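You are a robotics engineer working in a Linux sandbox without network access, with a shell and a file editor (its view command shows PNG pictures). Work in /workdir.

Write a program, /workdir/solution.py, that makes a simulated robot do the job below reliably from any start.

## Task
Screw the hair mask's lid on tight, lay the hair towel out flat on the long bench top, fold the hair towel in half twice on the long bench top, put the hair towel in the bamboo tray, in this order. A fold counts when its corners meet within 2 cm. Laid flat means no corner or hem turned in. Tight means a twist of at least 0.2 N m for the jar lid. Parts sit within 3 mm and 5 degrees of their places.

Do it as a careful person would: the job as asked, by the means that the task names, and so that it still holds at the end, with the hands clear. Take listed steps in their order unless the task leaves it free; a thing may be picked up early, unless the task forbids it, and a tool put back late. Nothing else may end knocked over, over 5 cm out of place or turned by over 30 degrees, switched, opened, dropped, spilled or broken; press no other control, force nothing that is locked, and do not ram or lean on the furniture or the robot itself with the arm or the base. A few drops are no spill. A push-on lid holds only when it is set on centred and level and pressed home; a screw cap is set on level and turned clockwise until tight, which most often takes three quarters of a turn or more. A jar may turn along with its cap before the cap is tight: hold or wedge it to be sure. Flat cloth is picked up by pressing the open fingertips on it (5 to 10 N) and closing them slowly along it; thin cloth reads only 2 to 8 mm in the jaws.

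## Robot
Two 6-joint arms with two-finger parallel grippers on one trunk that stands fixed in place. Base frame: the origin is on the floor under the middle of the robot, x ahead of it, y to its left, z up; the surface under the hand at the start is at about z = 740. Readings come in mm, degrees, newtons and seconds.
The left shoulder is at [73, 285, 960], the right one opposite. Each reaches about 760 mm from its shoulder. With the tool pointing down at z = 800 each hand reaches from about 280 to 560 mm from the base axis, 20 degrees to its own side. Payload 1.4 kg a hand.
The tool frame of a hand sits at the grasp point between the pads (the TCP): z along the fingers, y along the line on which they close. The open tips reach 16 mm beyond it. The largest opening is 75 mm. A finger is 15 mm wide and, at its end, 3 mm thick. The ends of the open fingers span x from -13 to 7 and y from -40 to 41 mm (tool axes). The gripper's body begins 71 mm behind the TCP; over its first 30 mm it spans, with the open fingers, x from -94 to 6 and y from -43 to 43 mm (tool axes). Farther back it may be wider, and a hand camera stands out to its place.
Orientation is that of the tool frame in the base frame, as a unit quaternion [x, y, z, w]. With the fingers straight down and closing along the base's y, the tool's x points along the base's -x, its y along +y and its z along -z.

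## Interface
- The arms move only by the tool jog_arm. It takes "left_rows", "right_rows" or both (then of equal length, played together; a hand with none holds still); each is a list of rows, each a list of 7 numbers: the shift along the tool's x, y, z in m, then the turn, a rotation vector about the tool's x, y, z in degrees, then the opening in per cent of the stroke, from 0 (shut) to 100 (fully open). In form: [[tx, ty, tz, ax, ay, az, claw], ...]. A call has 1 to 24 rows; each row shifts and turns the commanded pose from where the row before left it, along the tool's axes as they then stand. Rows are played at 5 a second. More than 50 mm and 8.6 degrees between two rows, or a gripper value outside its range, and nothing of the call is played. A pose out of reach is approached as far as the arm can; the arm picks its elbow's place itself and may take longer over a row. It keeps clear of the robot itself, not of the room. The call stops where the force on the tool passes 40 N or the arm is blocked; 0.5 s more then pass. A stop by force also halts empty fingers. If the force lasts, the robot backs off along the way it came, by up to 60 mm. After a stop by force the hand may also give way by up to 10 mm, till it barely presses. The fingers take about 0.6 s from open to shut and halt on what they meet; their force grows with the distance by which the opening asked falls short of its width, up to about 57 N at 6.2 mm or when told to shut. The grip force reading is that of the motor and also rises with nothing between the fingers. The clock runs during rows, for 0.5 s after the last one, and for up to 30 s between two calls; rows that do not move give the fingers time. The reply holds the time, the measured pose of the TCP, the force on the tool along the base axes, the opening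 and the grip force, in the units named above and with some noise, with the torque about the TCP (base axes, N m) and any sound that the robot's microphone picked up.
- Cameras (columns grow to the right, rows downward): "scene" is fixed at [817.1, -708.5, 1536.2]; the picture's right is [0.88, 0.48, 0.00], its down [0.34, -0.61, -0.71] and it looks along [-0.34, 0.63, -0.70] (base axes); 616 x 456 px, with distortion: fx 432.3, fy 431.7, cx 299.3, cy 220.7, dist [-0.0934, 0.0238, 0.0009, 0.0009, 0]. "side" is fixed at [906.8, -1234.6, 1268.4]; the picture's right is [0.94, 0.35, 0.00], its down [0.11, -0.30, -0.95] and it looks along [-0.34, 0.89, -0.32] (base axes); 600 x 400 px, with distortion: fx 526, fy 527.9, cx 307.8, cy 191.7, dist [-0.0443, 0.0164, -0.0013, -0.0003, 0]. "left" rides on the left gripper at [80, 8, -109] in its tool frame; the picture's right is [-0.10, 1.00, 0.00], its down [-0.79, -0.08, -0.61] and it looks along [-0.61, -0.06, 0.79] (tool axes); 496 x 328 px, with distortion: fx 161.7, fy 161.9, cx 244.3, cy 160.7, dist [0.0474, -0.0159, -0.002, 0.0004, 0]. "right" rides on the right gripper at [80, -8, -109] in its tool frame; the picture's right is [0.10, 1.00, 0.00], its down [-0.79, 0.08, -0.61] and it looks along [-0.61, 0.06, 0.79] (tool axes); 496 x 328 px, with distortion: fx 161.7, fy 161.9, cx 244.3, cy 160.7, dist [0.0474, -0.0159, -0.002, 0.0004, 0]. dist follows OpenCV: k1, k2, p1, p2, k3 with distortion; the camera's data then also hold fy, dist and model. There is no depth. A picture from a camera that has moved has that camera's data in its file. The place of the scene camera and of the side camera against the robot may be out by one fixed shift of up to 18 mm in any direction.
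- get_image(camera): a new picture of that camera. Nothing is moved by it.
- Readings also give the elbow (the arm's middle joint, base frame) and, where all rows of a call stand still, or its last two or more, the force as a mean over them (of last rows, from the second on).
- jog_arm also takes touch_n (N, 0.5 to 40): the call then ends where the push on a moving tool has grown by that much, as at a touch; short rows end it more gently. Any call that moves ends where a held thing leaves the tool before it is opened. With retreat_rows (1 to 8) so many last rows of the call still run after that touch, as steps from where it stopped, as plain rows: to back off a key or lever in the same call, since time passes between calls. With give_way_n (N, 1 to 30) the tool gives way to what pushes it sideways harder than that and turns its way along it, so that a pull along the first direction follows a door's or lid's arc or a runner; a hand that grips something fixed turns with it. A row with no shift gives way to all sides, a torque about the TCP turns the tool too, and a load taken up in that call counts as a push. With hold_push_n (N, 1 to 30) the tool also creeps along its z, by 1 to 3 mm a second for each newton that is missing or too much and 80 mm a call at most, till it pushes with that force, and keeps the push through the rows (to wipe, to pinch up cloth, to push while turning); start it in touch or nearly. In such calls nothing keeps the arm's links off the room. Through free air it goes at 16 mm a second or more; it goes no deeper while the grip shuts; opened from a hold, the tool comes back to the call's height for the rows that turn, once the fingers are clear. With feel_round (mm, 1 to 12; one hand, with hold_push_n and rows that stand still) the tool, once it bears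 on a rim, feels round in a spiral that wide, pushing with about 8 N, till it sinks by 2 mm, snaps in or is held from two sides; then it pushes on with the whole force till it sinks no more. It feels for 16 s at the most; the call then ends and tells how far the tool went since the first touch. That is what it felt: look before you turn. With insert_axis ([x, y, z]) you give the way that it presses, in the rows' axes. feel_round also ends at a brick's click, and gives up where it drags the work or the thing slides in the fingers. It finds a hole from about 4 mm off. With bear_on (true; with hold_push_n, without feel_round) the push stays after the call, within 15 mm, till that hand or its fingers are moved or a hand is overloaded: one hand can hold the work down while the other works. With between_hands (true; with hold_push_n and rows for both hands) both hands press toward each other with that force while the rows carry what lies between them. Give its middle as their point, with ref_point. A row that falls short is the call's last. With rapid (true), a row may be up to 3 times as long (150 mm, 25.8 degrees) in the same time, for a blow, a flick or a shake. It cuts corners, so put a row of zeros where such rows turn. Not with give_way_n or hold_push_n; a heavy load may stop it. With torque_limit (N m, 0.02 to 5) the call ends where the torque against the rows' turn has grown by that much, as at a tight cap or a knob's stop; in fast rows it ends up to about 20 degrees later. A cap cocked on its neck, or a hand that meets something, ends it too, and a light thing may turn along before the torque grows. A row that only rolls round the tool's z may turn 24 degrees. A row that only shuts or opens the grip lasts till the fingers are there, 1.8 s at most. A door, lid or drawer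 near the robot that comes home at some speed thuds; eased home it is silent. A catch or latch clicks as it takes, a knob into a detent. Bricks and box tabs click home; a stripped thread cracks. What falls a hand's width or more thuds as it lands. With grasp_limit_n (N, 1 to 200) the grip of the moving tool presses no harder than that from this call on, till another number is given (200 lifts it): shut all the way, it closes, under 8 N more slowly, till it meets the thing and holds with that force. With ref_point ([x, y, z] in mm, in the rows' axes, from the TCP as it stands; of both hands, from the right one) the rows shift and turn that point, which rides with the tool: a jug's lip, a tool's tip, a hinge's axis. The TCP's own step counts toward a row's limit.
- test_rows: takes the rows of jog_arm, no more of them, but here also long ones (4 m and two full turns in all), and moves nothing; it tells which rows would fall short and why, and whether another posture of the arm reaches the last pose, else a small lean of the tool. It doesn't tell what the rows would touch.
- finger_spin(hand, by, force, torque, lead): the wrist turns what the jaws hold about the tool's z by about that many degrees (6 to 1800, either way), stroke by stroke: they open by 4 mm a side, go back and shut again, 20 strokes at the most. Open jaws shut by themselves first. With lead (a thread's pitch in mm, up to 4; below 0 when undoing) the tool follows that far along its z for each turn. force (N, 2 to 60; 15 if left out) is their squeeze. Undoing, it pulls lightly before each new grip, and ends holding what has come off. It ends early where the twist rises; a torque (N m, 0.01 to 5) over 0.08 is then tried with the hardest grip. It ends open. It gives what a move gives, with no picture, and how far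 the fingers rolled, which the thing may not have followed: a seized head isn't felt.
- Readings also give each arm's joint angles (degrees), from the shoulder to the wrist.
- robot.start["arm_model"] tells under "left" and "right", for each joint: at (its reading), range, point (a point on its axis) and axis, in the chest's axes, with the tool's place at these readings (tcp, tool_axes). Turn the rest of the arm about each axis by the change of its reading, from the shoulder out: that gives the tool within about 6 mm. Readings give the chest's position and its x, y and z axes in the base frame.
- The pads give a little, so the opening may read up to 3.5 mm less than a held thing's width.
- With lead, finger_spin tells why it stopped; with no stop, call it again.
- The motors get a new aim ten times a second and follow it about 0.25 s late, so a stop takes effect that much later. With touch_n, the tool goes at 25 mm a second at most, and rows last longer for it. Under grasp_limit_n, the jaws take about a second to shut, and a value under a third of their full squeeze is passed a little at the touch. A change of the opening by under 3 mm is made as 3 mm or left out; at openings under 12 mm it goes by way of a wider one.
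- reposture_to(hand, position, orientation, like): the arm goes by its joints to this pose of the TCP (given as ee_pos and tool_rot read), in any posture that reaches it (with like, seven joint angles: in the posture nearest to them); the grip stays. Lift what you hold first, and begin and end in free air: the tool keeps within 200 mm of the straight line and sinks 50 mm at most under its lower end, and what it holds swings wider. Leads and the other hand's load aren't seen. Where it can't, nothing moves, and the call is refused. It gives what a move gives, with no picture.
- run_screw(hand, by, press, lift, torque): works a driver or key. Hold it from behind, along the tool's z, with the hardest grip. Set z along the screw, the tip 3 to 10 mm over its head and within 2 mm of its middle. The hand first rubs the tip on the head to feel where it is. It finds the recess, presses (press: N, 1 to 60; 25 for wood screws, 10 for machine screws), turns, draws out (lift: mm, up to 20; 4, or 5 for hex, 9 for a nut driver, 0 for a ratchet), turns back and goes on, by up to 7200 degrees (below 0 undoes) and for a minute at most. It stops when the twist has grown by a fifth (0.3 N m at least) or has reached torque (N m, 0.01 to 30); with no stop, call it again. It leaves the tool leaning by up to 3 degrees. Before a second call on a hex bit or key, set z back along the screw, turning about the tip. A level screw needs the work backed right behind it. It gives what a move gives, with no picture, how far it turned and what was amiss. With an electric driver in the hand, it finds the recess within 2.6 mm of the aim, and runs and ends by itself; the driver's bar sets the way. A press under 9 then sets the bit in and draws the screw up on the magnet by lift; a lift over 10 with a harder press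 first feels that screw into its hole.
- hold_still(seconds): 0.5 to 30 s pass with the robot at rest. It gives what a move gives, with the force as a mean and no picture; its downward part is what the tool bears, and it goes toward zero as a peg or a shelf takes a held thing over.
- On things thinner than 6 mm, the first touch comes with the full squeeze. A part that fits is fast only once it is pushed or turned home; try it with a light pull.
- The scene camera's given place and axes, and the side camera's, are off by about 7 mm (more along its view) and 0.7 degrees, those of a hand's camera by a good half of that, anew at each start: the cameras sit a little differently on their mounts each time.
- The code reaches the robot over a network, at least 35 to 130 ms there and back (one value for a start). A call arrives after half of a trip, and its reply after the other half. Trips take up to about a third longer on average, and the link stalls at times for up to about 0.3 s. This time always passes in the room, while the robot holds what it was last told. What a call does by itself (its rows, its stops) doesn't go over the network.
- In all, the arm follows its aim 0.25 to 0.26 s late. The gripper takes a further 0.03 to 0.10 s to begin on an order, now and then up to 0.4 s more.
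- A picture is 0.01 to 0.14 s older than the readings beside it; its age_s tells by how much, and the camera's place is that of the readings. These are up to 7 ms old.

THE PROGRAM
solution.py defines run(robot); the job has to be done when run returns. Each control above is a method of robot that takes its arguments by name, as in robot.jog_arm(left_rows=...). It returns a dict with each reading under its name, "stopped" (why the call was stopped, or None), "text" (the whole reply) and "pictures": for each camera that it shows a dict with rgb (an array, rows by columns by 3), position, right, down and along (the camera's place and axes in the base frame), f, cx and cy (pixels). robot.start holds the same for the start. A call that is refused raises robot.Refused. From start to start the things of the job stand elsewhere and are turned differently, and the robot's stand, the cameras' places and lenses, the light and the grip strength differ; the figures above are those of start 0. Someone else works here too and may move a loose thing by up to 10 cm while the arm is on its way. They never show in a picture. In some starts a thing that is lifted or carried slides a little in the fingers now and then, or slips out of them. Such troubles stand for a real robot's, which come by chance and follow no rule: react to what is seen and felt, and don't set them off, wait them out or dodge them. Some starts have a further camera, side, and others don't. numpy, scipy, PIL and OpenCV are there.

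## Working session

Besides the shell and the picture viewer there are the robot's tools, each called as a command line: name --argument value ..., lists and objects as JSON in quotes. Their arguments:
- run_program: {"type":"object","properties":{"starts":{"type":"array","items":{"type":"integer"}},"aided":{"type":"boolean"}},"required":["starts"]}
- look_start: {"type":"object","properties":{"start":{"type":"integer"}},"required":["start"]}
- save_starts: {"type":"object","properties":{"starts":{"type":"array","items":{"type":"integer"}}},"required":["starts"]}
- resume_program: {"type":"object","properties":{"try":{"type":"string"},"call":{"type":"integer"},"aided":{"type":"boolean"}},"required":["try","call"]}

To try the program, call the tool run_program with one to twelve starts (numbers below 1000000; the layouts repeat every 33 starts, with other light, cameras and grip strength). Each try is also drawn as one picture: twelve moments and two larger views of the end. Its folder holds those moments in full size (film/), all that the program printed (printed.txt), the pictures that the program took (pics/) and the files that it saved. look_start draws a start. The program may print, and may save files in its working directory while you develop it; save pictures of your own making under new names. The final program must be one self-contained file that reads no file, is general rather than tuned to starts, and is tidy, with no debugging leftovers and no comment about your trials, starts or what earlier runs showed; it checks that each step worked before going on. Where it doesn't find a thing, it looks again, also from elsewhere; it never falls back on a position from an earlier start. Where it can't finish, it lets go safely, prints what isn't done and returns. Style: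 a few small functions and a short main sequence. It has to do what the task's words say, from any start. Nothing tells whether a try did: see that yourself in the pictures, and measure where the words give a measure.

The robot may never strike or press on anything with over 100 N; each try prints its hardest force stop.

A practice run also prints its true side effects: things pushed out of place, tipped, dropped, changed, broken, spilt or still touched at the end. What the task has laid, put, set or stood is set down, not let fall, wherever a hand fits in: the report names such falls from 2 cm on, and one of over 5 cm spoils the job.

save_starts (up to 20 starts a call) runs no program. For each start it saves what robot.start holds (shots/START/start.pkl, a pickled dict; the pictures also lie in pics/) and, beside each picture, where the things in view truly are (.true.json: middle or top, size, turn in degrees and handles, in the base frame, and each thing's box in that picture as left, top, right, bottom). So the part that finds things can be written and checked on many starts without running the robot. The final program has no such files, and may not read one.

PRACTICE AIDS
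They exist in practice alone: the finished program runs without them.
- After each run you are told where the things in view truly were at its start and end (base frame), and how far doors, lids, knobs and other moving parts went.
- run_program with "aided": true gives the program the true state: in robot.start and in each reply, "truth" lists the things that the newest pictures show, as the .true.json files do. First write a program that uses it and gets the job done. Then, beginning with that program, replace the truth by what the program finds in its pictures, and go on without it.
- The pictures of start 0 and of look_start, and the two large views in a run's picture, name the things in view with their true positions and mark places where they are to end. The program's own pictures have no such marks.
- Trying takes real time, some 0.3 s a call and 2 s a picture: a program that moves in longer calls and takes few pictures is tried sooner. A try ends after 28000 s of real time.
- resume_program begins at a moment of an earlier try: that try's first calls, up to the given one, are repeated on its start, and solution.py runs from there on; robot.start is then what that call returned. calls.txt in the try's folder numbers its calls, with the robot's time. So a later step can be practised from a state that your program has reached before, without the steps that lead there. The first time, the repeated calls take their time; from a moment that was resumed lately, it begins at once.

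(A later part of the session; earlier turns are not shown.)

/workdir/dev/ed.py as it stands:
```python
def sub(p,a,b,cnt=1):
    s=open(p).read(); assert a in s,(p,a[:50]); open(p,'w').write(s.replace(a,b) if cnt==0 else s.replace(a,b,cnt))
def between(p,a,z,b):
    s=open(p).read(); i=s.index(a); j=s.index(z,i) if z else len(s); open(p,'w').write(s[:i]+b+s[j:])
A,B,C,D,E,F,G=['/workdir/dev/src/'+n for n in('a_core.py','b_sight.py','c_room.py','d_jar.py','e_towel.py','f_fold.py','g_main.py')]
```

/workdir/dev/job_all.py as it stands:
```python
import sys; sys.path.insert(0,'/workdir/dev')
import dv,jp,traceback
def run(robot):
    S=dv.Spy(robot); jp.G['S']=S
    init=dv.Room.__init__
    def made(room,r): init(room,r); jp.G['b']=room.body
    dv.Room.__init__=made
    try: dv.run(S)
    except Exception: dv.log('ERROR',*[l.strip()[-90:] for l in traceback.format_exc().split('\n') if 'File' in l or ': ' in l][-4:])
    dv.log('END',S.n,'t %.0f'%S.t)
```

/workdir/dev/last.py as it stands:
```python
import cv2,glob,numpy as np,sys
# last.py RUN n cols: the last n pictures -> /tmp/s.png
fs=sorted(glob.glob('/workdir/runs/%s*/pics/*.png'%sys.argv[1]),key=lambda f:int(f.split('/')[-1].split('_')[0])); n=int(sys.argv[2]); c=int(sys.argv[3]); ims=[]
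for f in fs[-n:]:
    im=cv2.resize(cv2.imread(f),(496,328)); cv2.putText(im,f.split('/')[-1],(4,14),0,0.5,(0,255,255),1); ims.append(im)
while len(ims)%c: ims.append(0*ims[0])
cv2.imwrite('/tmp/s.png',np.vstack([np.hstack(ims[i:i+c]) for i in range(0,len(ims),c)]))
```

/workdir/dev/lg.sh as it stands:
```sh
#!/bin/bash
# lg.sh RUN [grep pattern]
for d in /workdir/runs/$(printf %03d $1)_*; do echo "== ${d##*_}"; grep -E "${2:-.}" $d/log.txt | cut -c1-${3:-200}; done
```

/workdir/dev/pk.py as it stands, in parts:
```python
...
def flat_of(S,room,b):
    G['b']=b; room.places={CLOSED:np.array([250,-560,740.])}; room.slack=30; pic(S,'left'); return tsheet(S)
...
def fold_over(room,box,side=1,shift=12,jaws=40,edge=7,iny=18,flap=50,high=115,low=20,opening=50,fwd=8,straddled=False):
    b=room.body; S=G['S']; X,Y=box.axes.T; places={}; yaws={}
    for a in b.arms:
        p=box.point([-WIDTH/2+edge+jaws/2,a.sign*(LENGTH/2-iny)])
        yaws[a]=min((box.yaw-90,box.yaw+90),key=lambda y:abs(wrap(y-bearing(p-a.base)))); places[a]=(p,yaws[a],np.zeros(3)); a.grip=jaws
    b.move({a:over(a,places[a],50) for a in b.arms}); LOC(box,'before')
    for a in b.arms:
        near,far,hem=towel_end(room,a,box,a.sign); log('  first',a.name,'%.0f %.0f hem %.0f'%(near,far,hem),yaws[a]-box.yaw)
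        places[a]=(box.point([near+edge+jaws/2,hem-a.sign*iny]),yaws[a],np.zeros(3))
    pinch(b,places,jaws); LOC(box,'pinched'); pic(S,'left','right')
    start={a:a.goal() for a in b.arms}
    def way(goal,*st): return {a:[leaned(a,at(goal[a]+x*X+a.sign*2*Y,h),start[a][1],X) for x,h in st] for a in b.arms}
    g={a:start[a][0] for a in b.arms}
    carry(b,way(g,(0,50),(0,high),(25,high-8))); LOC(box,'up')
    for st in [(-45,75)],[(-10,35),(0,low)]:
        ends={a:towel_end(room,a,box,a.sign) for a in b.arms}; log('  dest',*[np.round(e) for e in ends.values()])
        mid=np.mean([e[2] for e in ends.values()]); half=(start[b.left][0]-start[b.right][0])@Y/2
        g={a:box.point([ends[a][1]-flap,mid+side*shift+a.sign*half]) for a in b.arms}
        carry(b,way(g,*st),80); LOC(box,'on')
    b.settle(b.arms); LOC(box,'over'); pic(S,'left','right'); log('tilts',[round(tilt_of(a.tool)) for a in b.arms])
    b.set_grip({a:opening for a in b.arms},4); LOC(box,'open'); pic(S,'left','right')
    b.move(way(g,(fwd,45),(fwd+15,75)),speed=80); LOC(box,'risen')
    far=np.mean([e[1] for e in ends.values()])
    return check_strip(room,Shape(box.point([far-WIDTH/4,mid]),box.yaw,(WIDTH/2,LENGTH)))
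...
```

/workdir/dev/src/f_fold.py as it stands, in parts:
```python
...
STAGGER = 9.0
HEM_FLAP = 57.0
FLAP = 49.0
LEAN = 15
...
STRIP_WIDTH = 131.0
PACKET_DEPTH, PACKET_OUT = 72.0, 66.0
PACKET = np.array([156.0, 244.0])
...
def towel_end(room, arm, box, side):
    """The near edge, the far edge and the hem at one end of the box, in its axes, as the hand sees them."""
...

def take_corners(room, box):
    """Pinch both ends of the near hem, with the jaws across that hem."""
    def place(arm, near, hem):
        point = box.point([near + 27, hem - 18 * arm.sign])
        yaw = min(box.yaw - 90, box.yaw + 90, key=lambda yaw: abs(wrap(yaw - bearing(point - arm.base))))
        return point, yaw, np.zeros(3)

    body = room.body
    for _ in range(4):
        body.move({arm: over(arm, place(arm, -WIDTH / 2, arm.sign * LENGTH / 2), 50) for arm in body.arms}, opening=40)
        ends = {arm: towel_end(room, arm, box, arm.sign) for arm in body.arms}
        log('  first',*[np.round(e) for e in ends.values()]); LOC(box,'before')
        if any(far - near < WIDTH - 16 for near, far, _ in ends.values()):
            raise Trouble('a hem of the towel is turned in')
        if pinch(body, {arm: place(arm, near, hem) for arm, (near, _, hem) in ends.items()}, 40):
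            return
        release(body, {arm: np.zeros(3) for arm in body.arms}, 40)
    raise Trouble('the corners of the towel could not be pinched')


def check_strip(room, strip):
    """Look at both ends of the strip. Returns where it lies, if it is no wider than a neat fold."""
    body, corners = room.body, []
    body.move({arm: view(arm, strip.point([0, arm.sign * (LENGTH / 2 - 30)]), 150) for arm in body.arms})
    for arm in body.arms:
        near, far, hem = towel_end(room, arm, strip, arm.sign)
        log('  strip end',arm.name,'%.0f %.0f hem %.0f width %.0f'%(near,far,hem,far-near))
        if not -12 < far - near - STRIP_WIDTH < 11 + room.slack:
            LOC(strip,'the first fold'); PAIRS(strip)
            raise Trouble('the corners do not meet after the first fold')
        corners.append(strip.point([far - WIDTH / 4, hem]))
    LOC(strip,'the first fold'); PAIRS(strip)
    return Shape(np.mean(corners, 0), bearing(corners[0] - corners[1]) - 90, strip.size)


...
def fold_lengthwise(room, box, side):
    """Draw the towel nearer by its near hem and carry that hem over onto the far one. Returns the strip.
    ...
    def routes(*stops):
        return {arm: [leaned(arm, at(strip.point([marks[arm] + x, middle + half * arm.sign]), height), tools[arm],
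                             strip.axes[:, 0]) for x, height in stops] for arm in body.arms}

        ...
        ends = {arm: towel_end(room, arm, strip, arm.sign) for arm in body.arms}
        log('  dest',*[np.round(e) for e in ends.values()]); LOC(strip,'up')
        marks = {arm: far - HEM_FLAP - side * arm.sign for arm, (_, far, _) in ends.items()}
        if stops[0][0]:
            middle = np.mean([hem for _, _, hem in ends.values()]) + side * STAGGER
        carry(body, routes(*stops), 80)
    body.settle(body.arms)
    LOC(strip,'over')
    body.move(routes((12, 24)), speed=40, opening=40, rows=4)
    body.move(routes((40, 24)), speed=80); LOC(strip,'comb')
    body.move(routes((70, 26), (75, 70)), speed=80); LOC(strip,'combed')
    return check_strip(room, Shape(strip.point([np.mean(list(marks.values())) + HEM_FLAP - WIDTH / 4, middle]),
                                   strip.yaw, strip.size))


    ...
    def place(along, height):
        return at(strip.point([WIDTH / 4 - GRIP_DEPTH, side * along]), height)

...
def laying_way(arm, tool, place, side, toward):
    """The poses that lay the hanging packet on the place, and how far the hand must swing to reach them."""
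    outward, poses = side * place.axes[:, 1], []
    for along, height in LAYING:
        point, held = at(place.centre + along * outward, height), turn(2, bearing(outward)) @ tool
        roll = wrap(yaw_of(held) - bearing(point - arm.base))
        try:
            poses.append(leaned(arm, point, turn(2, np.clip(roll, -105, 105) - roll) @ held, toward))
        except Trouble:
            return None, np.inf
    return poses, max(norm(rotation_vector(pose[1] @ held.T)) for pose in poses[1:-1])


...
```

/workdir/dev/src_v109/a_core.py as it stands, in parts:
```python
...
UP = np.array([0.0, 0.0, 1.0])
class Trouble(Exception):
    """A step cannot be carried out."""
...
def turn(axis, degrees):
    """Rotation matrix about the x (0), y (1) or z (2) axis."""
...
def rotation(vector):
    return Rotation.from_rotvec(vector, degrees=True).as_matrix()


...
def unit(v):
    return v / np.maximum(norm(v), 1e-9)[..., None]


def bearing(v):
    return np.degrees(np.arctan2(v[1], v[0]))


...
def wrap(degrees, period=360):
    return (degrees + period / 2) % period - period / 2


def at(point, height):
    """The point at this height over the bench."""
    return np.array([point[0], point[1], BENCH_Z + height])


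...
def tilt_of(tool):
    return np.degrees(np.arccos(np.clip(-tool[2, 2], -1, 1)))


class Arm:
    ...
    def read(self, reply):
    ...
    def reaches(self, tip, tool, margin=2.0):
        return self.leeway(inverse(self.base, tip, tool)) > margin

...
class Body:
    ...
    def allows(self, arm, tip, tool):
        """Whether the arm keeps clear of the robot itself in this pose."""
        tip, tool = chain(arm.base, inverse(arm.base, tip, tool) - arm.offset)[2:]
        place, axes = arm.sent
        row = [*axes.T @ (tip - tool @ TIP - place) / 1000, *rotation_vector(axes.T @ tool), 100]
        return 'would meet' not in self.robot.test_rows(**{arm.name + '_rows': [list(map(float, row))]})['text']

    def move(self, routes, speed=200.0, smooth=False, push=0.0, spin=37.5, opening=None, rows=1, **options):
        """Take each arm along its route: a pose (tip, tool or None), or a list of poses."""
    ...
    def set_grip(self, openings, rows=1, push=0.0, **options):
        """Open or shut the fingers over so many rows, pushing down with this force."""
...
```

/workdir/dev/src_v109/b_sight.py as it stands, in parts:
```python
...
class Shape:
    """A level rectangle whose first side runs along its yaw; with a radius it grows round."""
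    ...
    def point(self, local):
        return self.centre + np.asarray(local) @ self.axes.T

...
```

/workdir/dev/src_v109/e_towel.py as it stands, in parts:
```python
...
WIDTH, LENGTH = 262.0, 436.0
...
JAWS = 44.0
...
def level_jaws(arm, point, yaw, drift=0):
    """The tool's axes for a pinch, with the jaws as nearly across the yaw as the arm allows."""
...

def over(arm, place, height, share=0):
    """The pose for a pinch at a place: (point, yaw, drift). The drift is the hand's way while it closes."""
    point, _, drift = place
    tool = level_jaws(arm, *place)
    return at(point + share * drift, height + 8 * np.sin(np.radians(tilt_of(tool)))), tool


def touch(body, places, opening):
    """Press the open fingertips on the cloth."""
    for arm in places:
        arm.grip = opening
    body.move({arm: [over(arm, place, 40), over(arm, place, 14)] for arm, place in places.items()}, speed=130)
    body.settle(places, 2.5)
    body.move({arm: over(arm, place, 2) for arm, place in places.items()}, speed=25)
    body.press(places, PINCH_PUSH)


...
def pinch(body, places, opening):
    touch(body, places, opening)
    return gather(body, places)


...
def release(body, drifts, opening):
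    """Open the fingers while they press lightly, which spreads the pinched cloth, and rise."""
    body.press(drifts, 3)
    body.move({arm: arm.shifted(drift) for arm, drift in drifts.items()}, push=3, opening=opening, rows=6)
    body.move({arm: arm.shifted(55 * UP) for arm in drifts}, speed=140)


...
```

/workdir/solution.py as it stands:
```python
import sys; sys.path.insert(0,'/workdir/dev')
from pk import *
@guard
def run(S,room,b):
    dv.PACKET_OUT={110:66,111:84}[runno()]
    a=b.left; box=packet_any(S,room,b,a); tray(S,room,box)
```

```bash
cd /workdir/dev; cat > _e.py <<'E'
from ed import *
sub(F,"PACKET_DEPTH, PACKET_OUT = 72.0, 66.0","PACKET_DEPTH, PACKET_OUT = 72.0, 75.0")
sub(F,"point, held = at(place.centre + along * outward, height), turn(2, bearing(outward)) @ tool","point, held = at(place.point([PACKET_OUT - WIDTH / 4, side * along]), height), turn(2, bearing(outward)) @ tool")
E
python _e.py; export OMP_NUM_THREADS=1 OPENBLAS_NUM_THREADS=1; python t_reach.py 10 | cut -c1-170; cp job_all.py ../solution.py
```

```text
0 minx 324 maxtilt 3 yaw -10 strip [-53.   9.] tray 67 r t8 D120 t0 turned 0 shift 0 r0 254 lean -14 leeway 2.0 t 131
1 minx 324 maxtilt 3 yaw -10 strip [-53.   9.] tray 63 r t7 D100 t0 turned 0 shift 0 r0 256 lean -14 leeway 1.9 t 130
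2 minx 368 maxtilt 15 yaw 0 strip [-65. -11.] tray 39 r t24 D100 t0 turned 0 shift 0 r0 305 lean -4 leeway -0.6 t 129
3 minx 319 maxtilt 11 yaw -10 strip [-43.   9.] tray 52 r t3 D0 t0 turned 0 shift 0 r0 274 lean -10 leeway 1.8 t 128
4 minx 292 maxtilt 11 yaw -15 strip [-33.   9.] tray 68 r t0 D0 t0 turned 0 shift 0 r0 308 lean -4 leeway 1.8 t 127
5 minx 339 maxtilt 7 yaw -5 strip [-54.   9.] tray 52 r t11 D120 t0 turned 0 shift 0 r0 260 lean -12 leeway 2.0 t 130
6 minx 288 maxtilt 9 yaw -14 strip [-33. -11.] tray 90 r t3 D40 t0 turned 0 shift 0 r0 260 lean -12 leeway 1.8 t 128
7 minx 315 maxtilt 15 yaw -10 strip [-33.  19.] tray 40 r t8 D20 t0 turned 0 shift 0 r0 317 lean -0 leeway 2.0 t 128
8 minx 310 maxtilt 3 yaw -10 strip [-43.   9.] tray 61 r t5 D80 t0 turned 0 shift 20 r0 247 lean -14 leeway 1.9 t 129
9 minx 352 maxtilt 17 yaw -4 strip [-34.   9.] tray 39 r t10 D0 t0 turned 0 shift 0 r0 301 lean -6 leeway 1.9 t 127
10 minx 286 maxtilt 39 yaw 5 strip [-6.  9.] tray 72 l t0 D0 TROUBLE the tray is out of reach in ['put_in_tray', 't2']
11 minx 326 maxtilt 7 yaw -10 strip [-53.   9.] tray 91 r t7 D80 t0 turned 0 shift 0 r0 281 lean -10 leeway 2.3 t 131
12 minx 353 maxtilt 11 yaw -5 strip [-54.   9.] tray 80 r t9 D40 t0 turned 0 shift 0 r0 267 lean -14 leeway 1.9 t 129
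13 minx 358 maxtilt 13 yaw 0 strip [-55.   9.] tray 77 r t13 D40 t0 turned 0 shift 0 r0 290 lean -10 leeway 1.9 t 130
14 minx 332 maxtilt 5 yaw -5 strip [-54.   9.] tray 76 r t11 D120 t0 turned 0 shift 0 r0 284 lean -10 leeway 1.9 t 131
15 minx 331 maxtilt 7 yaw -4 strip [-44.   9.] tray 35 r t7 D100 t0 turned 0 shift 0 r0 296 lean -8 leeway 1.8 t 128
16 minx 312 maxtilt 7 yaw -9 strip [-43.  -1.] tray 77 r t6 D60 t0 turned 0 shift 0 r0 270 lean -10 leeway 2.3 t 128
17 minx 298 maxtilt 9 yaw -10 strip [-33.   9.] tray 48 r t1 D20 t0 turned 0 shift 20 r0 202 lean -22 leeway 2.0 t 129
18 minx 284 maxtilt 21 yaw -10 strip [-13.   9.] tray 39 r t0 D0 t0 turned 0 shift 0 r0 277 lean -10 leeway 2.3 t 128
19 minx 325 maxtilt 7 yaw -10 strip [-53.   9.] tray 82 r t8 D80 t0 turned 0 shift 0 r0 289 lean -8 leeway 2.6 t 130
20 minx 337 maxtilt 15 yaw 0 strip [-55.   9.] tray 72 r t11 D80 t0 turned 0 shift 0 r0 330 lean -0 leeway 2.0 t 130
21 minx 326 maxtilt 5 yaw -10 strip [-53.   9.] tray 81 r t8 D120 t0 turned 0 shift 0 r0 238 lean -18 leeway 1.8 t 132
22 minx 291 maxtilt 13 yaw -15 strip [-33.  19.] tray 56 r t0 D0 t0 turned 0 shift 10 r0 247 lean -16 leeway 2.0 t 127
23 minx 331 maxtilt 7 yaw -4 strip [-44.   9.] tray 65 r t10 D120 t0 turned 0 shift 0 r0 255 lean -14 leeway 1.9 t 131
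24 minx 312 maxtilt 3 yaw -15 strip [-53.   9.] tray 81 r t3 D60 t0 turned 0 shift 0 r0 285 lean -8 leeway 2.1 t 128
25 minx 304 maxtilt 3 yaw -15 strip [-53.   9.] tray 75 r t0 D60 t0 turned 0 shift 10 r0 238 lean -16 leeway 1.8 t 129
26 minx 323 maxtilt 3 yaw -10 strip [-53.   9.] tray 88 r t5 D120 t0 turned 0 shift 0 r0 308 lean -10 leeway 2.1 t 132
27 minx 305 maxtilt 7 yaw -10 strip [-43.  -1.] tray 70 r t1 D20 t0 turned 0 shift 10 r0 245 lean -16 leeway 2.2 t 127
28 minx 340 maxtilt 3 yaw -5 strip [-54.   9.] tray 65 r t10 D80 t0 turned 0 shift 10 r0 243 lean -18 leeway 1.9 t 131
29 minx 304 maxtilt 3 yaw -15 strip [-43.   9.] tray 48 r t6 D60 t0 turned 0 shift 0 r0 294 lean -8 leeway 1.8 t 127
30 minx 295 maxtilt 11 yaw -14 strip [-33.  -1.] tray 79 r t2 D0 t0 turned 0 shift 0 r0 310 lean -4 leeway 1.8 t 126
31 minx 326 maxtilt 5 yaw -10 strip [-53.   9.] tray 86 r t9 D120 t0 turned 0 shift 0 r0 290 lean -10 leeway 1.7 t 132
32 minx 324 maxtilt 3 yaw -10 strip [-53.   9.] tray 78 r t7 D80 t0 turned 0 shift 0 r0 281 lean -10 leeway 2.0 t 130
```

run_program --starts '[61,69,53,59]' --aided true

```text
start 61: the program ran to its end; ended at 2294 s after 1429 calls; force stops 1, the hardest at 40 N; side effects: none; picture: runs/112_start61/film.png
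truly, at the start (base frame, mm): hair mask jar middle [365.0, -345.0, 772.0], turned 159.0 degrees; jar lid middle [207.0, -204.0, 747.0], turned 166.0 degrees; hair towel middle [544.0, -362.0, 760.0], its own corners [[472.0, -268.0, 743.0], [599.0, -265.0, 743.0], [665.0, -326.0, 753.0], [523.0, -480.0, 743.0]], 29% lying open; long bench top top [585.0, 135.0, 740.0], turned -90.0 degrees; towel basket top [416.0, 309.0, 745.0], turned -101.0 degrees; jar board middle [315.0, -256.0, 744.0], turned -101.0 degrees; bamboo tray middle [416.0, 309.0, 755.0], turned -101.0 degrees
truly, at the end (base frame, mm): hair mask jar middle [287.0, -519.0, 768.0], turned -133.0 degrees; jar lid middle [287.0, -519.0, 792.0], turned 17.0 degrees; hair towel middle [404.0, 319.0, 758.0], its own corners [[489.0, 250.0, 776.0], [495.0, 236.0, 756.0], [496.0, 237.0, 750.0], [490.0, 245.0, 748.0]], 26% lying open; long bench top top [585.0, 135.0, 740.0], turned -90.0 degrees; towel basket top [416.0, 309.0, 745.0], turned -101.0 degrees; bamboo tray middle [416.0, 309.0, 755.0], turned -101.0 degrees; jar board middle [315.0, -255.0, 744.0], turned -101.0 degrees

start 69: the program ran to its end; ended at 839 s after 525 calls; force stops 0; side effects: none; picture: runs/112_start69/film.png
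truly, at the start (base frame, mm): hair mask jar middle [333.0, -231.0, 768.0], turned -173.0 degrees; jar lid middle [248.0, -340.0, 747.0], turned -29.0 degrees; hair towel middle [598.0, -458.0, 761.0], its own corners [[525.0, -366.0, 743.0], [652.0, -364.0, 743.0], [662.0, -381.0, 766.0], [574.0, -570.0, 750.0]], 29% lying open; long bench top top [635.0, 35.0, 740.0], turned -90.0 degrees; towel basket top [429.0, 182.0, 745.0], turned -92.0 degrees; jar board middle [376.0, -378.0, 744.0], turned -66.0 degrees; bamboo tray middle [429.0, 182.0, 755.0], turned -92.0 degrees
truly, at the end (base frame, mm): hair mask jar middle [278.0, -602.0, 768.0], turned -133.0 degrees; jar lid middle [278.0, -602.0, 792.0], turned -146.0 degrees; hair towel middle [432.0, 175.0, 758.0], its own corners [[537.0, 112.0, 751.0], [524.0, 113.0, 748.0], [524.0, 104.0, 758.0], [537.0, 152.0, 758.0]], 26% lying open; long bench top top [635.0, 35.0, 740.0], turned -90.0 degrees; towel basket top [429.0, 182.0, 745.0], turned -92.0 degrees; jar board middle [376.0, -378.0, 744.0], turned -66.0 degrees; bamboo tray middle [429.0, 182.0, 755.0], turned -92.0 degrees

start 53: the program ran to its end; ended at 1115 s after 698 calls; force stops 2, the hardest at 40 N; side effects: none; picture: runs/112_start53/film.png
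truly, at the start (base frame, mm): hair mask jar middle [508.0, -315.0, 768.0], turned 44.0 degrees; jar lid middle [423.0, -421.0, 747.0], turned -12.0 degrees; hair towel middle [628.0, -422.0, 758.0], its own corners [[577.0, -303.0, 743.0], [701.0, -337.0, 743.0], [751.0, -413.0, 758.0], [574.0, -522.0, 743.0]], 35% lying open; long bench top top [685.0, 135.0, 740.0], turned -90.0 degrees; towel basket top [514.0, 314.0, 745.0], turned -96.0 degrees; jar board middle [379.0, -276.0, 744.0], turned -89.0 degrees
truly, at the end (base frame, mm): hair mask jar middle [327.0, -516.0, 768.0], turned 128.0 degrees; jar lid middle [327.0, -516.0, 792.0], turned -102.0 degrees; hair towel middle [481.0, 329.0, 758.0], its own corners [[579.0, 258.0, 763.0], [580.0, 253.0, 748.0], [558.0, 251.0, 753.0], [573.0, 259.0, 748.0]], 26% lying open; long bench top top [685.0, 135.0, 740.0], turned -90.0 degrees; towel basket top [514.0, 314.0, 745.0], turned -96.0 degrees; jar board middle [379.0, -276.0, 744.0], turned -89.0 degrees; bamboo tray middle [514.0, 314.0, 755.0], turned -96.0 degrees

start 59: the program ran to its end; ended at 1089 s after 680 calls; force stops 0; side effects: none; picture: runs/112_start59/film.png
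truly, at the start (base frame, mm): hair mask jar middle [455.0, -315.0, 768.0], turned 49.0 degrees; jar lid middle [422.0, -203.0, 747.0], turned 128.0 degrees; hair towel middle [605.0, -331.0, 759.0], its own corners [[552.0, -219.0, 743.0], [675.0, -251.0, 743.0], [662.0, -271.0, 758.0], [565.0, -424.0, 743.0]], 30% lying open; long bench top top [635.0, 135.0, 740.0], turned -90.0 degrees; towel basket top [480.0, 339.0, 745.0], turned -109.0 degrees; jar board middle [317.0, -280.0, 744.0], turned -74.0 degrees
truly, at the end (base frame, mm): hair mask jar middle [261.0, -524.0, 768.0], turned 110.0 degrees; jar lid middle [261.0, -524.0, 792.0], turned -8.0 degrees; hair towel middle [460.0, 333.0, 759.0], its own corners [[518.0, 261.0, 748.0], [538.0, 245.0, 760.0], [542.0, 253.0, 768.0], [555.0, 266.0, 782.0]], 25% lying open; long bench top top [635.0, 135.0, 740.0], turned -90.0 degrees; towel basket top [480.0, 339.0, 745.0], turned -109.0 degrees; bamboo tray middle [480.0, 339.0, 755.0], turned -109.0 degrees; jar board middle [317.0, -280.0, 744.0], turned -74.0 degrees
```

```bash
cd /workdir; dev/lg.sh 112 'TROUBLE|ERROR|PAIRS|CHECK|FLAT|FOLD|TRAY|END|plan|MOVED|SHORT|first fold|second fold|in the tray' 150
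```

```text
== start53
   SHORT 250 left row 1: the arm can't take that pose from this posture
FLAT 346
    the first fold [379] (68,203,3) (1,209,18) (-2,-218,19) (61,-227,4) top 37.0 tips [ 19. 170. 150.  40.] [  23. -195.  159.   40.]
    PAIRS 01 67 23 64 | 03 430 12 427 | all 440 open 0.49
TROUBLE 379 the corners do not meet after the first fold
FLAT 602
    the first fold [635] (65,-230,3) (70,-218,15) (62,202,15) (64,202,4) top 24.0 tips [ 16. 172. 149.  40.] [   9. -189.  152.   40.]
    PAIRS 01 13 23 2 | 03 432 12 420 | all 432 open 0.52
FOLD1 635
  plan right tilt 4 drag 100 inside 57
CHECK after the second fold [134.3 225.5] dent 18 at [-37.4   0.1] 4.3
    after the second fold [666] (63,111,20) (69,118,8) (77,95,9) (79,94,3) top 36.0 tips [-11.  -3. 192.  54.]
    PAIRS 01 9 23 2 | 03 24 12 24 | all 26 open 0.27
FOLD2 666
CHECK in the tray [147.5 213.4] dent 11 at [-8.5 -4.8] 0.5
    in the tray [697] (56,81,23) (60,82,8) (65,61,13) (55,75,8) top 38.0 tips [ -0. -10. 197.  70.]
    PAIRS 01 5 23 17 | 03 6 12 22 | all 22 open 0.26
TRAY 697
END 698 t 1115
== start59
   SHORT 162 left row 11: joint 4 at its end (1 is at the shoulder)
FLAT 378
    the first fold [410] (17,-214,15) (60,-228,3) (67,202,3) (-7,218,19) top 27.0 tips [ 19. 179. 146.  40.] [  22. -188.  144.   40.]
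    PAIRS 01 45 23 77 | 03 433 12 430 | all 451 open 0.48
TROUBLE 410 the corners do not meet after the first fold
FLAT 589
    the first fold [619] (63,212,3) (65,216,8) (69,-205,18) (61,-224,3) top 22.0 tips [ 23. 174. 150.  40.] [  23. -187.  155.   40.]
    PAIRS 01 4 23 21 | 03 436 12 421 | all 440 open 0.51
FOLD1 619
  plan right tilt 5 drag 140 inside 58
CHECK after the second fold [151.2 228.6] dent 17 at [-9.1  1.3] -2.0
    after the second fold [648] (48,102,3) (52,105,8) (44,99,16) (32,100,31) top 38.0 tips [-17. -10. 190.  54.]
    PAIRS 01 6 23 12 | 03 15 12 10 | all 20 open 0.26
FOLD2 648
CHECK in the tray [152. 231.] dent 26 at [8.6 8. ] 9.1
    in the tray [679] (60,68,8) (68,93,20) (60,94,28) (43,102,42) top 44.0 tips [  8.  -3. 198.  70.]
    PAIRS 01 26 23 18 | 03 37 12 9 | all 37 open 0.25
TRAY 679
END 680 t 1089
== start61
FLAT 271
    the first fold [305] (69,208,21) (91,198,3) (51,-226,3) (55,-214,15) top 23.0 tips [ 15. 182. 141.  40.] [  24. -191.  145.   40.]
    PAIRS 01 24 23 12 | 03 423 12 426 | all 434 open 0.52
FOLD1 305
  plan right tilt 10 drag 80 inside 51
CHECK after the second fold [153.  246.4] dent 20 at [ 5.  20.3] 0.3
    after the second fold [334] (51,104,9) (67,98,3) (53,114,24) (54,123,12) top 45.0 tips [ -7.  -5. 196.  54.]
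    PAIRS 01 18 23 9 | 03 19 12 21 | all 28 open 0.27
TROUBLE 334 the corners do not meet after the second fold
FLAT 455
TROUBLE 458 a hem of the towel is turned in
FLAT 684
    the first fold [715] (23,-211,15) (62,-227,3) (67,206,3) (-7,217,26) top 30.0 tips [ 23. 171. 152.  40.] [  24. -193.  151.   40.]
    PAIRS 01 42 23 75 | 03 429 12 434 | all 450 open 0.47
TROUBLE 715 the corners do not meet after the first fold
FLAT 844
    the first fold [874] (94,-202,9) (61,-227,3) (73,203,3) (62,219,3) top 20.0 tips [ 20. 173. 154.  40.] [  22. -191.  150.   40.]
    PAIRS 01 41 23 19 | 03 422 12 430 | all 446 open 0.52
TROUBLE 874 the corners do not meet after the first fold
TROUBLE 1223 the towel does not come to lie flat
FLAT 1344
    the first fold [1375] (62,-226,3) (77,-207,5) (75,211,9) (67,209,4) top 22.0 tips [ 11. 174. 153.  40.] [  10. -193.  156.   40.]
    PAIRS 01 24 23 9 | 03 435 12 418 | all 437 open 0.51
FOLD1 1375
  plan right tilt 6 drag 40 inside 48
CHECK after the second fold [149.3 230.2] dent 6 at [-0.6  1.9] -1.0
    after the second fold [1398] (47,94,30) (63,102,18) (60,105,10) (52,104,4) top 43.0 tips [-17.  -3. 196.  54.]
    PAIRS 01 18 23 8 | 03 11 12 4 | all 18 open 0.27
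FOLD2 1398
CHECK in the tray [143.4 219.5] dent 20 at [-2.7 -4.4] 0.0
    in the tray [1428] (53,84,36) (65,93,16) (64,94,10) (57,86,8) top 49.0 tips [ -2.  12. 199.  70.]
    PAIRS 01 15 23 10 | 03 5 12 1 | all 15 open 0.26
TRAY 1428
END 1429 t 2294
== start69
   SHORT 267 left row 16: the arm can't take that pose from this posture
FLAT 433
    the first fold [466] (-3,218,23) (63,214,3) (70,-219,6) (23,-209,29) top 31.0 tips [ 10. 177. 159.  40.] [   9. -189.  144.   39.]
    PAIRS 01 66 23 48 | 03 428 12 433 | all 443 open 0.5
FOLD1 466
  plan right tilt 2 drag 0 inside 49
CHECK after the second fold [150.6 237.7] dent 19 at [3.9 9.5] 0.6
    after the second fold [494] (61,110,7) (55,101,3) (66,89,23) (19,109,19) top 39.0 tips [ -6.  -4. 194.  54.]
    PAIRS 01 10 23 51 | 03 42 12 17 | all 51 open 0.26
FOLD2 494
CHECK in the tray [142.3 237.3] dent 19 at [ 9.  18.5] -0.8
    in the tray [524] (66,118,11) (65,105,8) (74,105,18) (26,117,18) top 42.0 tips
    PAIRS 01 13 23 50 | 03 40 12 9 | all 50 open 0.26
TRAY 524
END 525 t 839
```

```bash
cd /workdir; dev/lg.sh 112 '^  first|before|pinched|  over|comb|strip end|^  dest \[' 150 | grep -v "dest" | awk '/before/{next} {print}' | grep -v "tips \[[^]]*\]$" | cut -c1-150
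```

```text
== start53
  first [-132.  137.  214.] [-112.  151. -214.]
    pinched [358] (118,226,3) (-115,206,3) (-90,-223,4) (136,-210,3) top 17.0 tips [-103.  197.    6.    4.] [ -89. -194.   -2.    6.]
    over [373] (51,210,3) (-19,210,13) (-11,-216,31) (44,-218,3) top 45.0 tips [ -4. 203.  23.   4.] [ -10. -192.   27.    6.]
    comb [375] (51,211,3) (-17,217,18) (-19,-210,19) (44,-218,4) top 37.0 tips [ 36. 210.  24.  40.] [  31. -195.   36.   40.]
    combed [376] (51,211,3) (-17,217,18) (-19,-210,19) (44,-218,4) top 37.0 tips [ 70. 212.  64.  40.] [  67. -194.   93.   40.]
  strip end left -63 69 hem 202 width 132
  strip end right -60 52 hem -224 width 112
  first [-136.  130.  214.] [-124.  154. -217.]
    pinched [614] (128,-217,3) (-112,-220,4) (-110,210,1) (114,219,4) top 19.0 tips [-110.  195.    5.    6.] [-110. -197.   -3.    6.]
    over [629] (51,-222,3) (-9,-212,30) (-9,221,18) (51,210,4) top 45.0 tips [ -8. 207.  23.   5.] [  -7. -189.   25.    5.]
    comb [631] (51,-222,3) (56,-210,15) (7,203,18) (51,210,4) top 34.0 tips [ 31. 209.  25.  40.] [  28. -188.   31.   40.]
    combed [632] (51,-222,3) (56,-210,15) (48,211,15) (50,210,4) top 24.0 tips [ 67. 209.  69.  40.] [  67. -190.   85.   40.]
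  strip end left -68 66 hem 203 width 134
  strip end right -76 65 hem -225 width 141
== start59
  first [-139.  136.  219.] [-145.  124. -225.]
    pinched [389] (-129,-212,1) (98,-221,3) (108,216,3) (-129,216,3) top 18.0 tips [-108.  202.    4.    3.] [-116. -206.    3.    5.]
    over [404] (-27,-203,14) (43,-215,3) (50,215,3) (-23,235,12) top 36.0 tips [ -4. 218.  20.   3.] [ -12. -193.   21.    5.]
    comb [406] (-8,-203,15) (43,-215,3) (50,215,3) (-16,233,19) top 31.0 tips [ 34. 224.  22.  40.] [  27. -194.   23.   40.]
    combed [407] (0,-201,15) (43,-215,3) (50,215,3) (-25,231,19) top 27.0 tips [ 67. 224.  64.  40.] [  61. -193.   65.   40.]
  strip end left -59 71 hem 207 width 131
  strip end right -47 67 hem -228 width 114
  first [-123.  142.  222.] [-139.  130. -226.]
    pinched [598] (122,219,3) (-114,217,3) (-116,-215,1) (113,-218,4) top 18.0 tips [-94. 200.   4.   5.] [-115. -207.    3.    5.]
    over [613] (49,229,3) (-25,236,15) (-9,-195,19) (46,-207,4) top 35.0 tips [ -5. 223.  22.   5.] [  -8. -188.   23.    4.]
    comb [615] (48,229,3) (-19,232,26) (13,-196,26) (46,-207,4) top 37.0 tips [ 40. 223.  29.  40.] [  32. -189.   31.   40.]
    combed [616] (48,230,3) (51,234,8) (55,-187,18) (46,-207,3) top 22.0 tips [ 75. 221.  72.  40.] [  67. -189.   73.   40.]
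  strip end left -64 73 hem 219 width 137
  strip end right -56 80 hem -225 width 136
== start61
  first [-132.  140.  214.] [-129.  140. -220.]
    pinched [284] (-108,219,3) (131,214,3) (121,-222,3) (-115,-216,3) top 18.0 tips [-109.  203.    5.    7.] [-100. -202.    2.    6.]
    over [299] (16,212,16) (86,194,3) (47,-229,3) (-25,-223,13) top 34.0 tips [ 17. 200.  22.   4.] [  -9. -209.   21.    6.]
    comb [301] (24,207,15) (87,194,3) (47,-229,3) (-4,-214,38) top 38.0 tips [ 60. 206.  22.  40.] [  29. -209.   22.   40.]
    combed [302] (66,205,21) (87,195,3) (47,-229,3) (51,-218,15) top 23.0 tips [ 96. 207.  64.  40.] [  62. -207.   64.   40.]
  strip end left -48 88 hem 211 width 135
  strip end right -80 56 hem -221 width 136
  first [-120.  121.  207.] [-134.  136. -220.]
  first [-135.  134.  210.] [-132.  124. -220.]
    pinched [694] (-117,-218,1) (76,-213,3) (114,217,3) (-117,216,6) top 23.0 tips [-105.  189.    4.    4.] [-104. -201.    2.    4.]
    over [709] (-27,-197,14) (41,-211,3) (48,220,3) (-32,224,16) top 37.0 tips [-10. 214.  23.   4.] [ -15. -182.   22.    4.]
    comb [711] (-12,-196,15) (41,-211,3) (46,222,3) (-27,233,26) top 31.0 tips [ 35. 212.  29.  40.] [  26. -184.   28.   40.]
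    combed [712] (2,-195,15) (41,-211,3) (46,222,3) (-28,233,26) top 30.0 tips [ 69. 213.  70.  40.] [  61. -184.   72.   40.]
  strip end left -65 66 hem 209 width 131
  strip end right -42 68 hem -223 width 110
  first [-136.  135.  211.] [-135.  134. -221.]
    pinched [853] (-109,-219,1) (115,-217,3) (106,221,3) (-124,209,3) top 18.0 tips [-110.  192.    4.    6.] [-106. -202.    3.    4.]
    over [868] (-9,-202,21) (48,-214,3) (59,213,3) (-18,226,16) top 40.0 tips [ -2. 213.  22.   6.] [  -6. -187.   25.    4.]
    comb [870] (75,-171,38) (48,-214,3) (59,216,3) (49,232,3) top 38.0 tips [ 38. 212.  31.  40.] [  33. -187.   28.   40.]
    combed [871] (81,-190,9) (48,-214,3) (59,216,3) (49,232,3) top 20.0 tips [ 73. 214.  73.  40.] [  66. -186.   71.   40.]
  strip end left -63 70 hem 221 width 133
  strip end right -55 93 hem -203 width 148
  first [-130.  138.  213.] [-126.  135. -220.]
    pinched [1354] (120,-218,3) (-114,-213,3) (-100,214,2) (119,220,5) top 18.0 tips [-101.  192.    5.    4.] [ -99. -202.    2.    4.]
    over [1369] (40,-212,3) (-32,-196,15) (-13,236,20) (45,223,6) top 37.0 tips [-12. 215.  22.   4.] [ -17. -186.   22.    4.]
    comb [1371] (40,-212,3) (-6,-195,36) (8,230,33) (45,223,5) top 36.0 tips [ 33. 211.  33.  40.] [  29. -188.   33.   40.]
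    combed [1372] (40,-212,3) (56,-193,5) (54,225,9) (45,223,4) top 22.0 tips [ 65. 214.  73.  40.] [  62. -188.   76.   40.]
  strip end left -60 77 hem 213 width 137
  strip end right -59 75 hem -223 width 134
== start69
  first [-138.  130.  215.] [-136.  133. -216.]
    pinched [445] (-116,220,3) (118,220,3) (112,-214,5) (-121,-211,3) top 19.0 tips [-110.  187.    4.    5.] [-106. -198.    3.    5.]
    over [460] (-17,241,13) (51,230,3) (58,-203,6) (-9,-195,16) top 37.0 tips [ -8. 207.  23.   5.] [   8. -180.   25.    5.]
    comb [462] (-16,235,24) (51,230,3) (58,-203,6) (9,-194,23) top 30.0 tips [ 36. 205.  32.  40.] [  47. -178.   21.   39.]
    combed [463] (-15,235,23) (51,230,3) (58,-203,6) (11,-193,29) top 31.0 tips [ 70. 207.  77.  40.] [  79. -178.   62.   39.]
  strip end left -71 59 hem 206 width 129
  strip end right -47 72 hem -221 width 119
```

```bash
cd /workdir; for n in 102 104 105 107; do dev/lg.sh $n 'pinched|  over|comb|risen|bad|behind|first fold' 150 | head -8; done; dev/lg.sh 106 'pinched|  over|comb|risen|first fold' 150 | grep -v "tips \[[^]]*\]$"
```

```text
== start13
    pinched [15] (-105,215,1) (119,215,3) (116,-221,3) (-121,-207,3) top 17.0 tips [-113.  189.    1.    4.] [-103. -200.    3.    5.]
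    over [30] (61,222,19) (118,209,3) (99,-223,3) (31,-199,14) top 32.0 tips [ 57. 202.  22.   3.] [  49. -190.   20.    5.]
    the first fold [35] (81,202,12) (78,204,3) (60,-230,3) (68,-213,9) top 26.0 tips [ -2. 189. 145.  50.] [ -14. -185.  143.   50.]
    over [57] (71,211,13) (67,212,3) (59,160,29) (69,175,40) top 49.0 tips [ 32. 169.  21.   4.]
== start13
    pinched [14] (-108,217,2) (119,213,3) (111,-221,3) (-122,-211,3) top 17.0 tips [-114.  191.    0.    5.] [-104. -201.    4.    9.]
    over [29] (21,223,20) (79,211,3) (63,-221,3) (-5,-203,14) top 32.0 tips [ 16. 199.  20.   5.] [  12. -195.   23.    9.]
    the first fold [34] (80,210,13) (78,209,3) (61,-223,3) (67,-212,13) top 24.0 tips [  7. 182. 143.  50.] [   2. -188.  152.   50.]
== start13
    pinched [14] (-108,218,2) (119,213,3) (108,-222,3) (-122,-208,3) top 16.0 tips [-113.  191.    0.    6.] [-105. -200.    4.    4.]
    over [29] (25,216,18) (81,206,3) (55,-229,3) (-12,-208,14) top 32.0 tips [ 20. 194.  21.   4.] [   4. -199.   17.    4.]
    the first fold [34] (89,203,11) (81,210,3) (55,-225,3) (61,-215,10) top 24.0 tips [  7. 183. 143.  50.] [   2. -187.  152.   50.]
    over [58] (74,208,12) (65,215,3) (54,132,27) (69,147,43) top 60.0 tips [ 30. 162.  29.   6.]
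    over [89] (49,86,33) (42,83,14) (52,79,70) (48,81,39) top 73.0 tips [-1. 57. 19. 11.]
== start13
    pinched [14] (-109,217,2) (120,214,3) (109,-222,3) (-123,-211,3) top 17.0 tips [-113.  191.    0.    6.] [-105. -200.    4.    8.]
    over [29] (17,222,16) (78,208,3) (55,-226,3) (-15,-204,14) top 31.0 tips [ 11. 198.  19.   4.] [   3. -196.   23.    8.]
    bad [31] (81,205,12) (78,208,3) (55,-226,3) (61,-213,12) top 24.0 tips [ -4. 199.  66.  74.] [ -14. -200.   71.   75.]
    behind [33] (81,205,12) (78,208,3) (55,-226,3) (61,-213,12) top 24.0 tips [-13. 198.  26.  40.] [ -22. -200.   31.   40.]
    comb [34] (81,205,12) (78,208,3) (55,-226,3) (61,-213,12) top 24.0 tips [ 51. 200.  23.  40.] [  42. -199.   32.   40.]
    combed [35] (81,205,12) (78,208,3) (55,-226,3) (61,-213,12) top 24.0 tips [ 84. 202.  66.  40.] [  80. -200.   79.   40.]
    the first fold [38] (83,204,12) (80,207,3) (57,-226,3) (63,-213,12) top 24.0 tips [  6. 183. 145.  40.] [  -0. -187.  152.   40.]
== start50
    pinched [371] (-115,218,1) (108,220,3) (111,-217,3) (-124,-215,3) top 17.0 tips [-110.  204.    5.    4.] [-107. -201.    4.    3.]
    over [386] (1,227,13) (70,207,3) (43,-220,3) (-28,-208,14) top 29.0 tips [  7. 214.  20.   3.] [ -11. -195.   21.    3.]
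    the first fold [391] (68,212,12) (78,200,3) (50,-227,3) (57,-213,11) top 26.0 tips [ -4. 192. 137.  50.] [  21. -198.  146.   50.]
== start61
    pinched [352] (-107,212,1) (112,216,5) (108,-218,12) (-126,-219,3) top 18.0 tips [-107.  193.    3.    4.] [-112. -199.    2.    3.]
    over [367] (-4,229,18) (55,217,5) (55,-213,14) (-13,-206,16) top 33.0 tips [ -3. 212.  21.   4.] [   3. -187.   21.    3.]
    the first fold [372] (16,216,38) (64,205,5) (63,-226,14) (-14,-215,21) top 38.0 tips [ 20. 173. 147.  50.] [  14. -192.  144.   50.]
== start68
    pinched [402] (121,-220,3) (-113,-214,3) (-107,218,1) (125,214,3) top 16.0 tips [-110.  202.    0.    5.] [ -95. -200.    1.    4.]
    over [417] (46,-229,3) (-24,-220,14) (10,216,15) (78,196,3) top 30.0 tips [  8. 205.  16.   5.] [  -6. -205.   22.    4.]
    the first fold [421] (53,-227,4) (55,-211,10) (56,213,11) (84,199,3) top 24.0 tips [  8. 183. 135.  50.] [   1. -188.  145.   50.]
TROUBLE 421 the corners do not meet after the first fold
    pinched [580] (-110,-215,1) (115,-220,3) (120,219,3) (-114,210,2) top 17.0 tips [-104.  193.    2.    5.] [-106. -200.    0.    4.]
    over [595] (-2,-196,21) (56,-209,3) (58,224,3) (-17,228,14) top 34.0 tips [ -6. 216.  23.   5.] [   2. -183.   23.    4.]
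    the first fold [600] (72,-206,14) (66,-225,3) (68,208,3) (63,211,8) top 29.0 tips [ 16. 183. 145.  50.] [   1. -188.  143.   50.]
== start69
    pinched [485] (107,-218,3) (-131,-204,3) (-104,219,2) (122,217,3) top 16.0 tips [-113.  197.    3.    6.] [-113. -194.    3.    5.]
    over [500] (53,-214,3) (-14,-194,14) (5,230,27) (68,219,3) top 39.0 tips [  2. 208.  29.   6.] [   4. -187.   22.    5.]
    the first fold [505] (60,-225,3) (-17,-208,18) (-4,217,25) (75,207,3) top 36.0 tips [  1. 189. 142.  50.] [   6. -192.  143.   50.]
== start73
    pinched [424] (-115,214,2) (112,219,3) (106,-216,6) (-123,-208,3) top 16.0 tips [-111.  198.    5.    6.] [-108. -200.    1.    4.]
    over [439] (4,224,17) (68,213,3) (75,-213,6) (-2,-197,13) top 33.0 tips [  9. 210.  22.   5.] [   9. -192.   22.    4.]
    the first fold [444] (66,206,11) (68,204,3) (73,-224,4) (82,-211,11) top 27.0 tips [  0. 183. 142.  50.] [   1. -186.  144.   50.]
```

```bash
cd /workdir/dev; cp -r src src_v112; cat > _e.py <<'E'
from ed import *
between(E,'def over(','def touch(','''def over(arm, place, height, share=0):
    """The pose for a pinch at a place: (point, yaw, drift), and maybe a lean.

    The drift is the hand's way while it closes. The fingers lean that way as far as the arm allows.
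    """
    point, yaw, drift, lean = (*place, 0)[:4]
    tool = level_jaws(arm, point, yaw, drift)
    swung = (rotation(angle * np.cross(unit(drift), UP)) @ tool for angle in range(lean, 0, -2))
    tool = next((t for t in swung if all(arm.reaches(at(point, h), t) for h in (0, 55))), tool)
    return at(point + share * drift, height + 8 * np.sin(np.radians(tilt_of(tool)))), tool


''')
between(F,'def take_corners(','def check_strip(','''def take_corners(room, box):
    """Grip both ends of the near hem: one finger pins the cloth while the other sweeps the hem up."""
    def place(arm, near, hem):
        point = box.point([near + HEM_DEPTH - JAWS / 2, hem - 18 * arm.sign])
        yaw = min(box.yaw - 90, box.yaw + 90, key=lambda yaw: abs(wrap(yaw - bearing(point - arm.base))))
        return point, yaw, JAWS / 2 * box.axes[:, 0], HEM_LEAN

    body = room.body
    for _ in range(4):
        body.move({arm: over(arm, place(arm, -WIDTH / 2, arm.sign * LENGTH / 2), 50) for arm in body.arms},
                  opening=JAWS)
        ends = {arm: towel_end(room, arm, box, arm.sign) for arm in body.arms}
        log('  first',*[np.round(e) for e in ends.values()]); LOC(box,'before')
        if any(far - near < WIDTH - 16 for near, far, _ in ends.values()):
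            raise Trouble('a hem of the towel is turned in')
        places = {arm: place(arm, near, hem) for arm, (near, _, hem) in ends.items()}
        if pinch(body, places, JAWS):
            return
        release(body, {arm: -places[arm][2] for arm in body.arms}, JAWS)
    raise Trouble('the corners of the towel could not be pinched')


''')
sub(F,"HEM_FLAP = 57.0\n","HEM_DEPTH, HEM_LEAN, HEM_FLAP = 33.0, 10, 32.0\n")
a=open(F).read(); i=a.index("    body.move(routes((12, 24))"); j=a.index("    return check_strip(room, Shape(strip.point([np.mean")
a=a[:i]+"""    PIC(body.left); PIC(body.right)
    body.set_grip({arm: 50 for arm in body.arms}, 4); LOC(strip,'opened')
    body.move(routes((4, 40), (20, 70)), speed=80); LOC(strip,'combed')
"""+a[j:]
a=a.replace("    LOC(box,'pinched')\n    half","    LOC(box,'pinched'); PIC(body.left); PIC(body.right)\n    half")
open(F,'w').write(a)
E
python _e.py; cat > ../solution.py <<'E'
import sys; sys.path.insert(0,'/workdir/dev')
from pk import *
@guard
def run(S,room,b):
    strip=fold_lengthwise(room,flat_of(S,room,b),1)
E
```

```text
(no output)
```

resume_program --try "runs/051_start13" --call 82 --aided true

```text
start 13: the program ran to its end; ended at 166 s after 39 calls; force stops 1, the hardest at 40 N; side effects: none; picture: runs/113_start13/film.png
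truly, at the start (base frame, mm): hair mask jar middle [363.0, -487.0, 768.0], turned 156.0 degrees; jar lid middle [368.0, -353.0, 753.0], turned -7.0 degrees; hair towel middle [632.0, -355.0, 760.0], its own corners [[559.0, -262.0, 743.0], [686.0, -261.0, 743.0], [757.0, -326.0, 752.0], [597.0, -461.0, 750.0]], 28% lying open; long bench top top [635.0, 135.0, 740.0], turned -90.0 degrees; towel basket top [472.0, 290.0, 745.0], turned -104.0 degrees; jar board middle [343.0, -277.0, 744.0], turned -111.0 degrees; bamboo tray middle [472.0, 290.0, 755.0], turned -104.0 degrees
truly, at the end (base frame, mm): hair mask jar middle [363.0, -487.0, 768.0], turned 156.0 degrees; jar lid middle [368.0, -354.0, 753.0], turned -7.0 degrees; hair towel middle [553.0, -133.0, 747.0], its own corners [[561.0, 95.0, 755.0], [580.0, 91.0, 743.0], [656.0, -334.0, 743.0], [659.0, -322.0, 760.0]], 53% lying open; long bench top top [635.0, 135.0, 740.0], turned -90.0 degrees; towel basket top [472.0, 290.0, 745.0], turned -104.0 degrees; bamboo tray middle [472.0, 290.0, 755.0], turned -104.0 degrees; jar board middle [343.0, -277.0, 744.0], turned -111.0 degrees
```

```bash
cd /workdir; grep -hv sway runs/113*/log.txt | cut -c1-150; python dev/last.py 113 12 4
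```

```text
  first [-143.  124.  207.] [-127.  136. -218.]
    before [8] (-131,219,3) (131,214,3) (126,-216,8) (-126,-217,3) top 11.0 tips [-121.  201.   50.   44.] [-122. -200.   57.   44.]
pinch [('left', 7.8, 8), ('right', 2.8, 7)]
    pinched [15] (-116,220,5) (127,214,3) (114,-222,3) (-112,-206,2) top 18.0 tips [-122.  195.    1.    8.] [-110. -196.    2.    3.]
  dest [-40. 125. 202.] [ -25.  109. -229.]
    up [21] (-21,220,112) (135,202,3) (106,-229,3) (-31,-207,113) top 124.0 tips [-26. 197. 110.   2.] [ -29. -196.  114.    3.]
  dest [-11. 126. 204.] [ -18.  110. -229.]
    up [24] (63,214,74) (135,202,3) (106,-229,3) (39,-211,74) top 85.0 tips [ 59. 193.  71.   2.] [  42. -201.   75.    3.]
  dest [-11. 126. 205.] [ -18.  111. -219.]
    up [27] (86,214,42) (135,202,3) (106,-229,3) (62,-211,44) top 55.0 tips [ 81. 192.  39.   2.] [  64. -200.   46.    3.]
    over [32] (97,216,28) (135,202,3) (108,-229,3) (77,-211,20) top 37.0 tips [ 92. 195.  24.   2.] [  79. -201.   23.    3.]
    opened [35] (118,210,15) (135,202,3) (106,-228,3) (88,-210,43) top 43.0 tips [ 93. 195.  31.  50.] [  82. -203.   26.   50.]
    combed [36] (118,210,15) (135,202,3) (106,-229,3) (112,-218,20) top 24.0 tips [110. 196.  61.  50.] [ 101. -203.   74.   50.]
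  strip end left -62 73 hem 211 width 135
  strip end right -67 70 hem -223 width 137
    the first fold [39] (65,214,15) (82,205,3) (53,-226,3) (59,-215,20) top 24.0 tips [ -6. 195. 145.  50.] [ -14. -182.  151.   50.]
    PAIRS 01 19 23 12 | 03 428 12 432 | all 439 open 0.53
```

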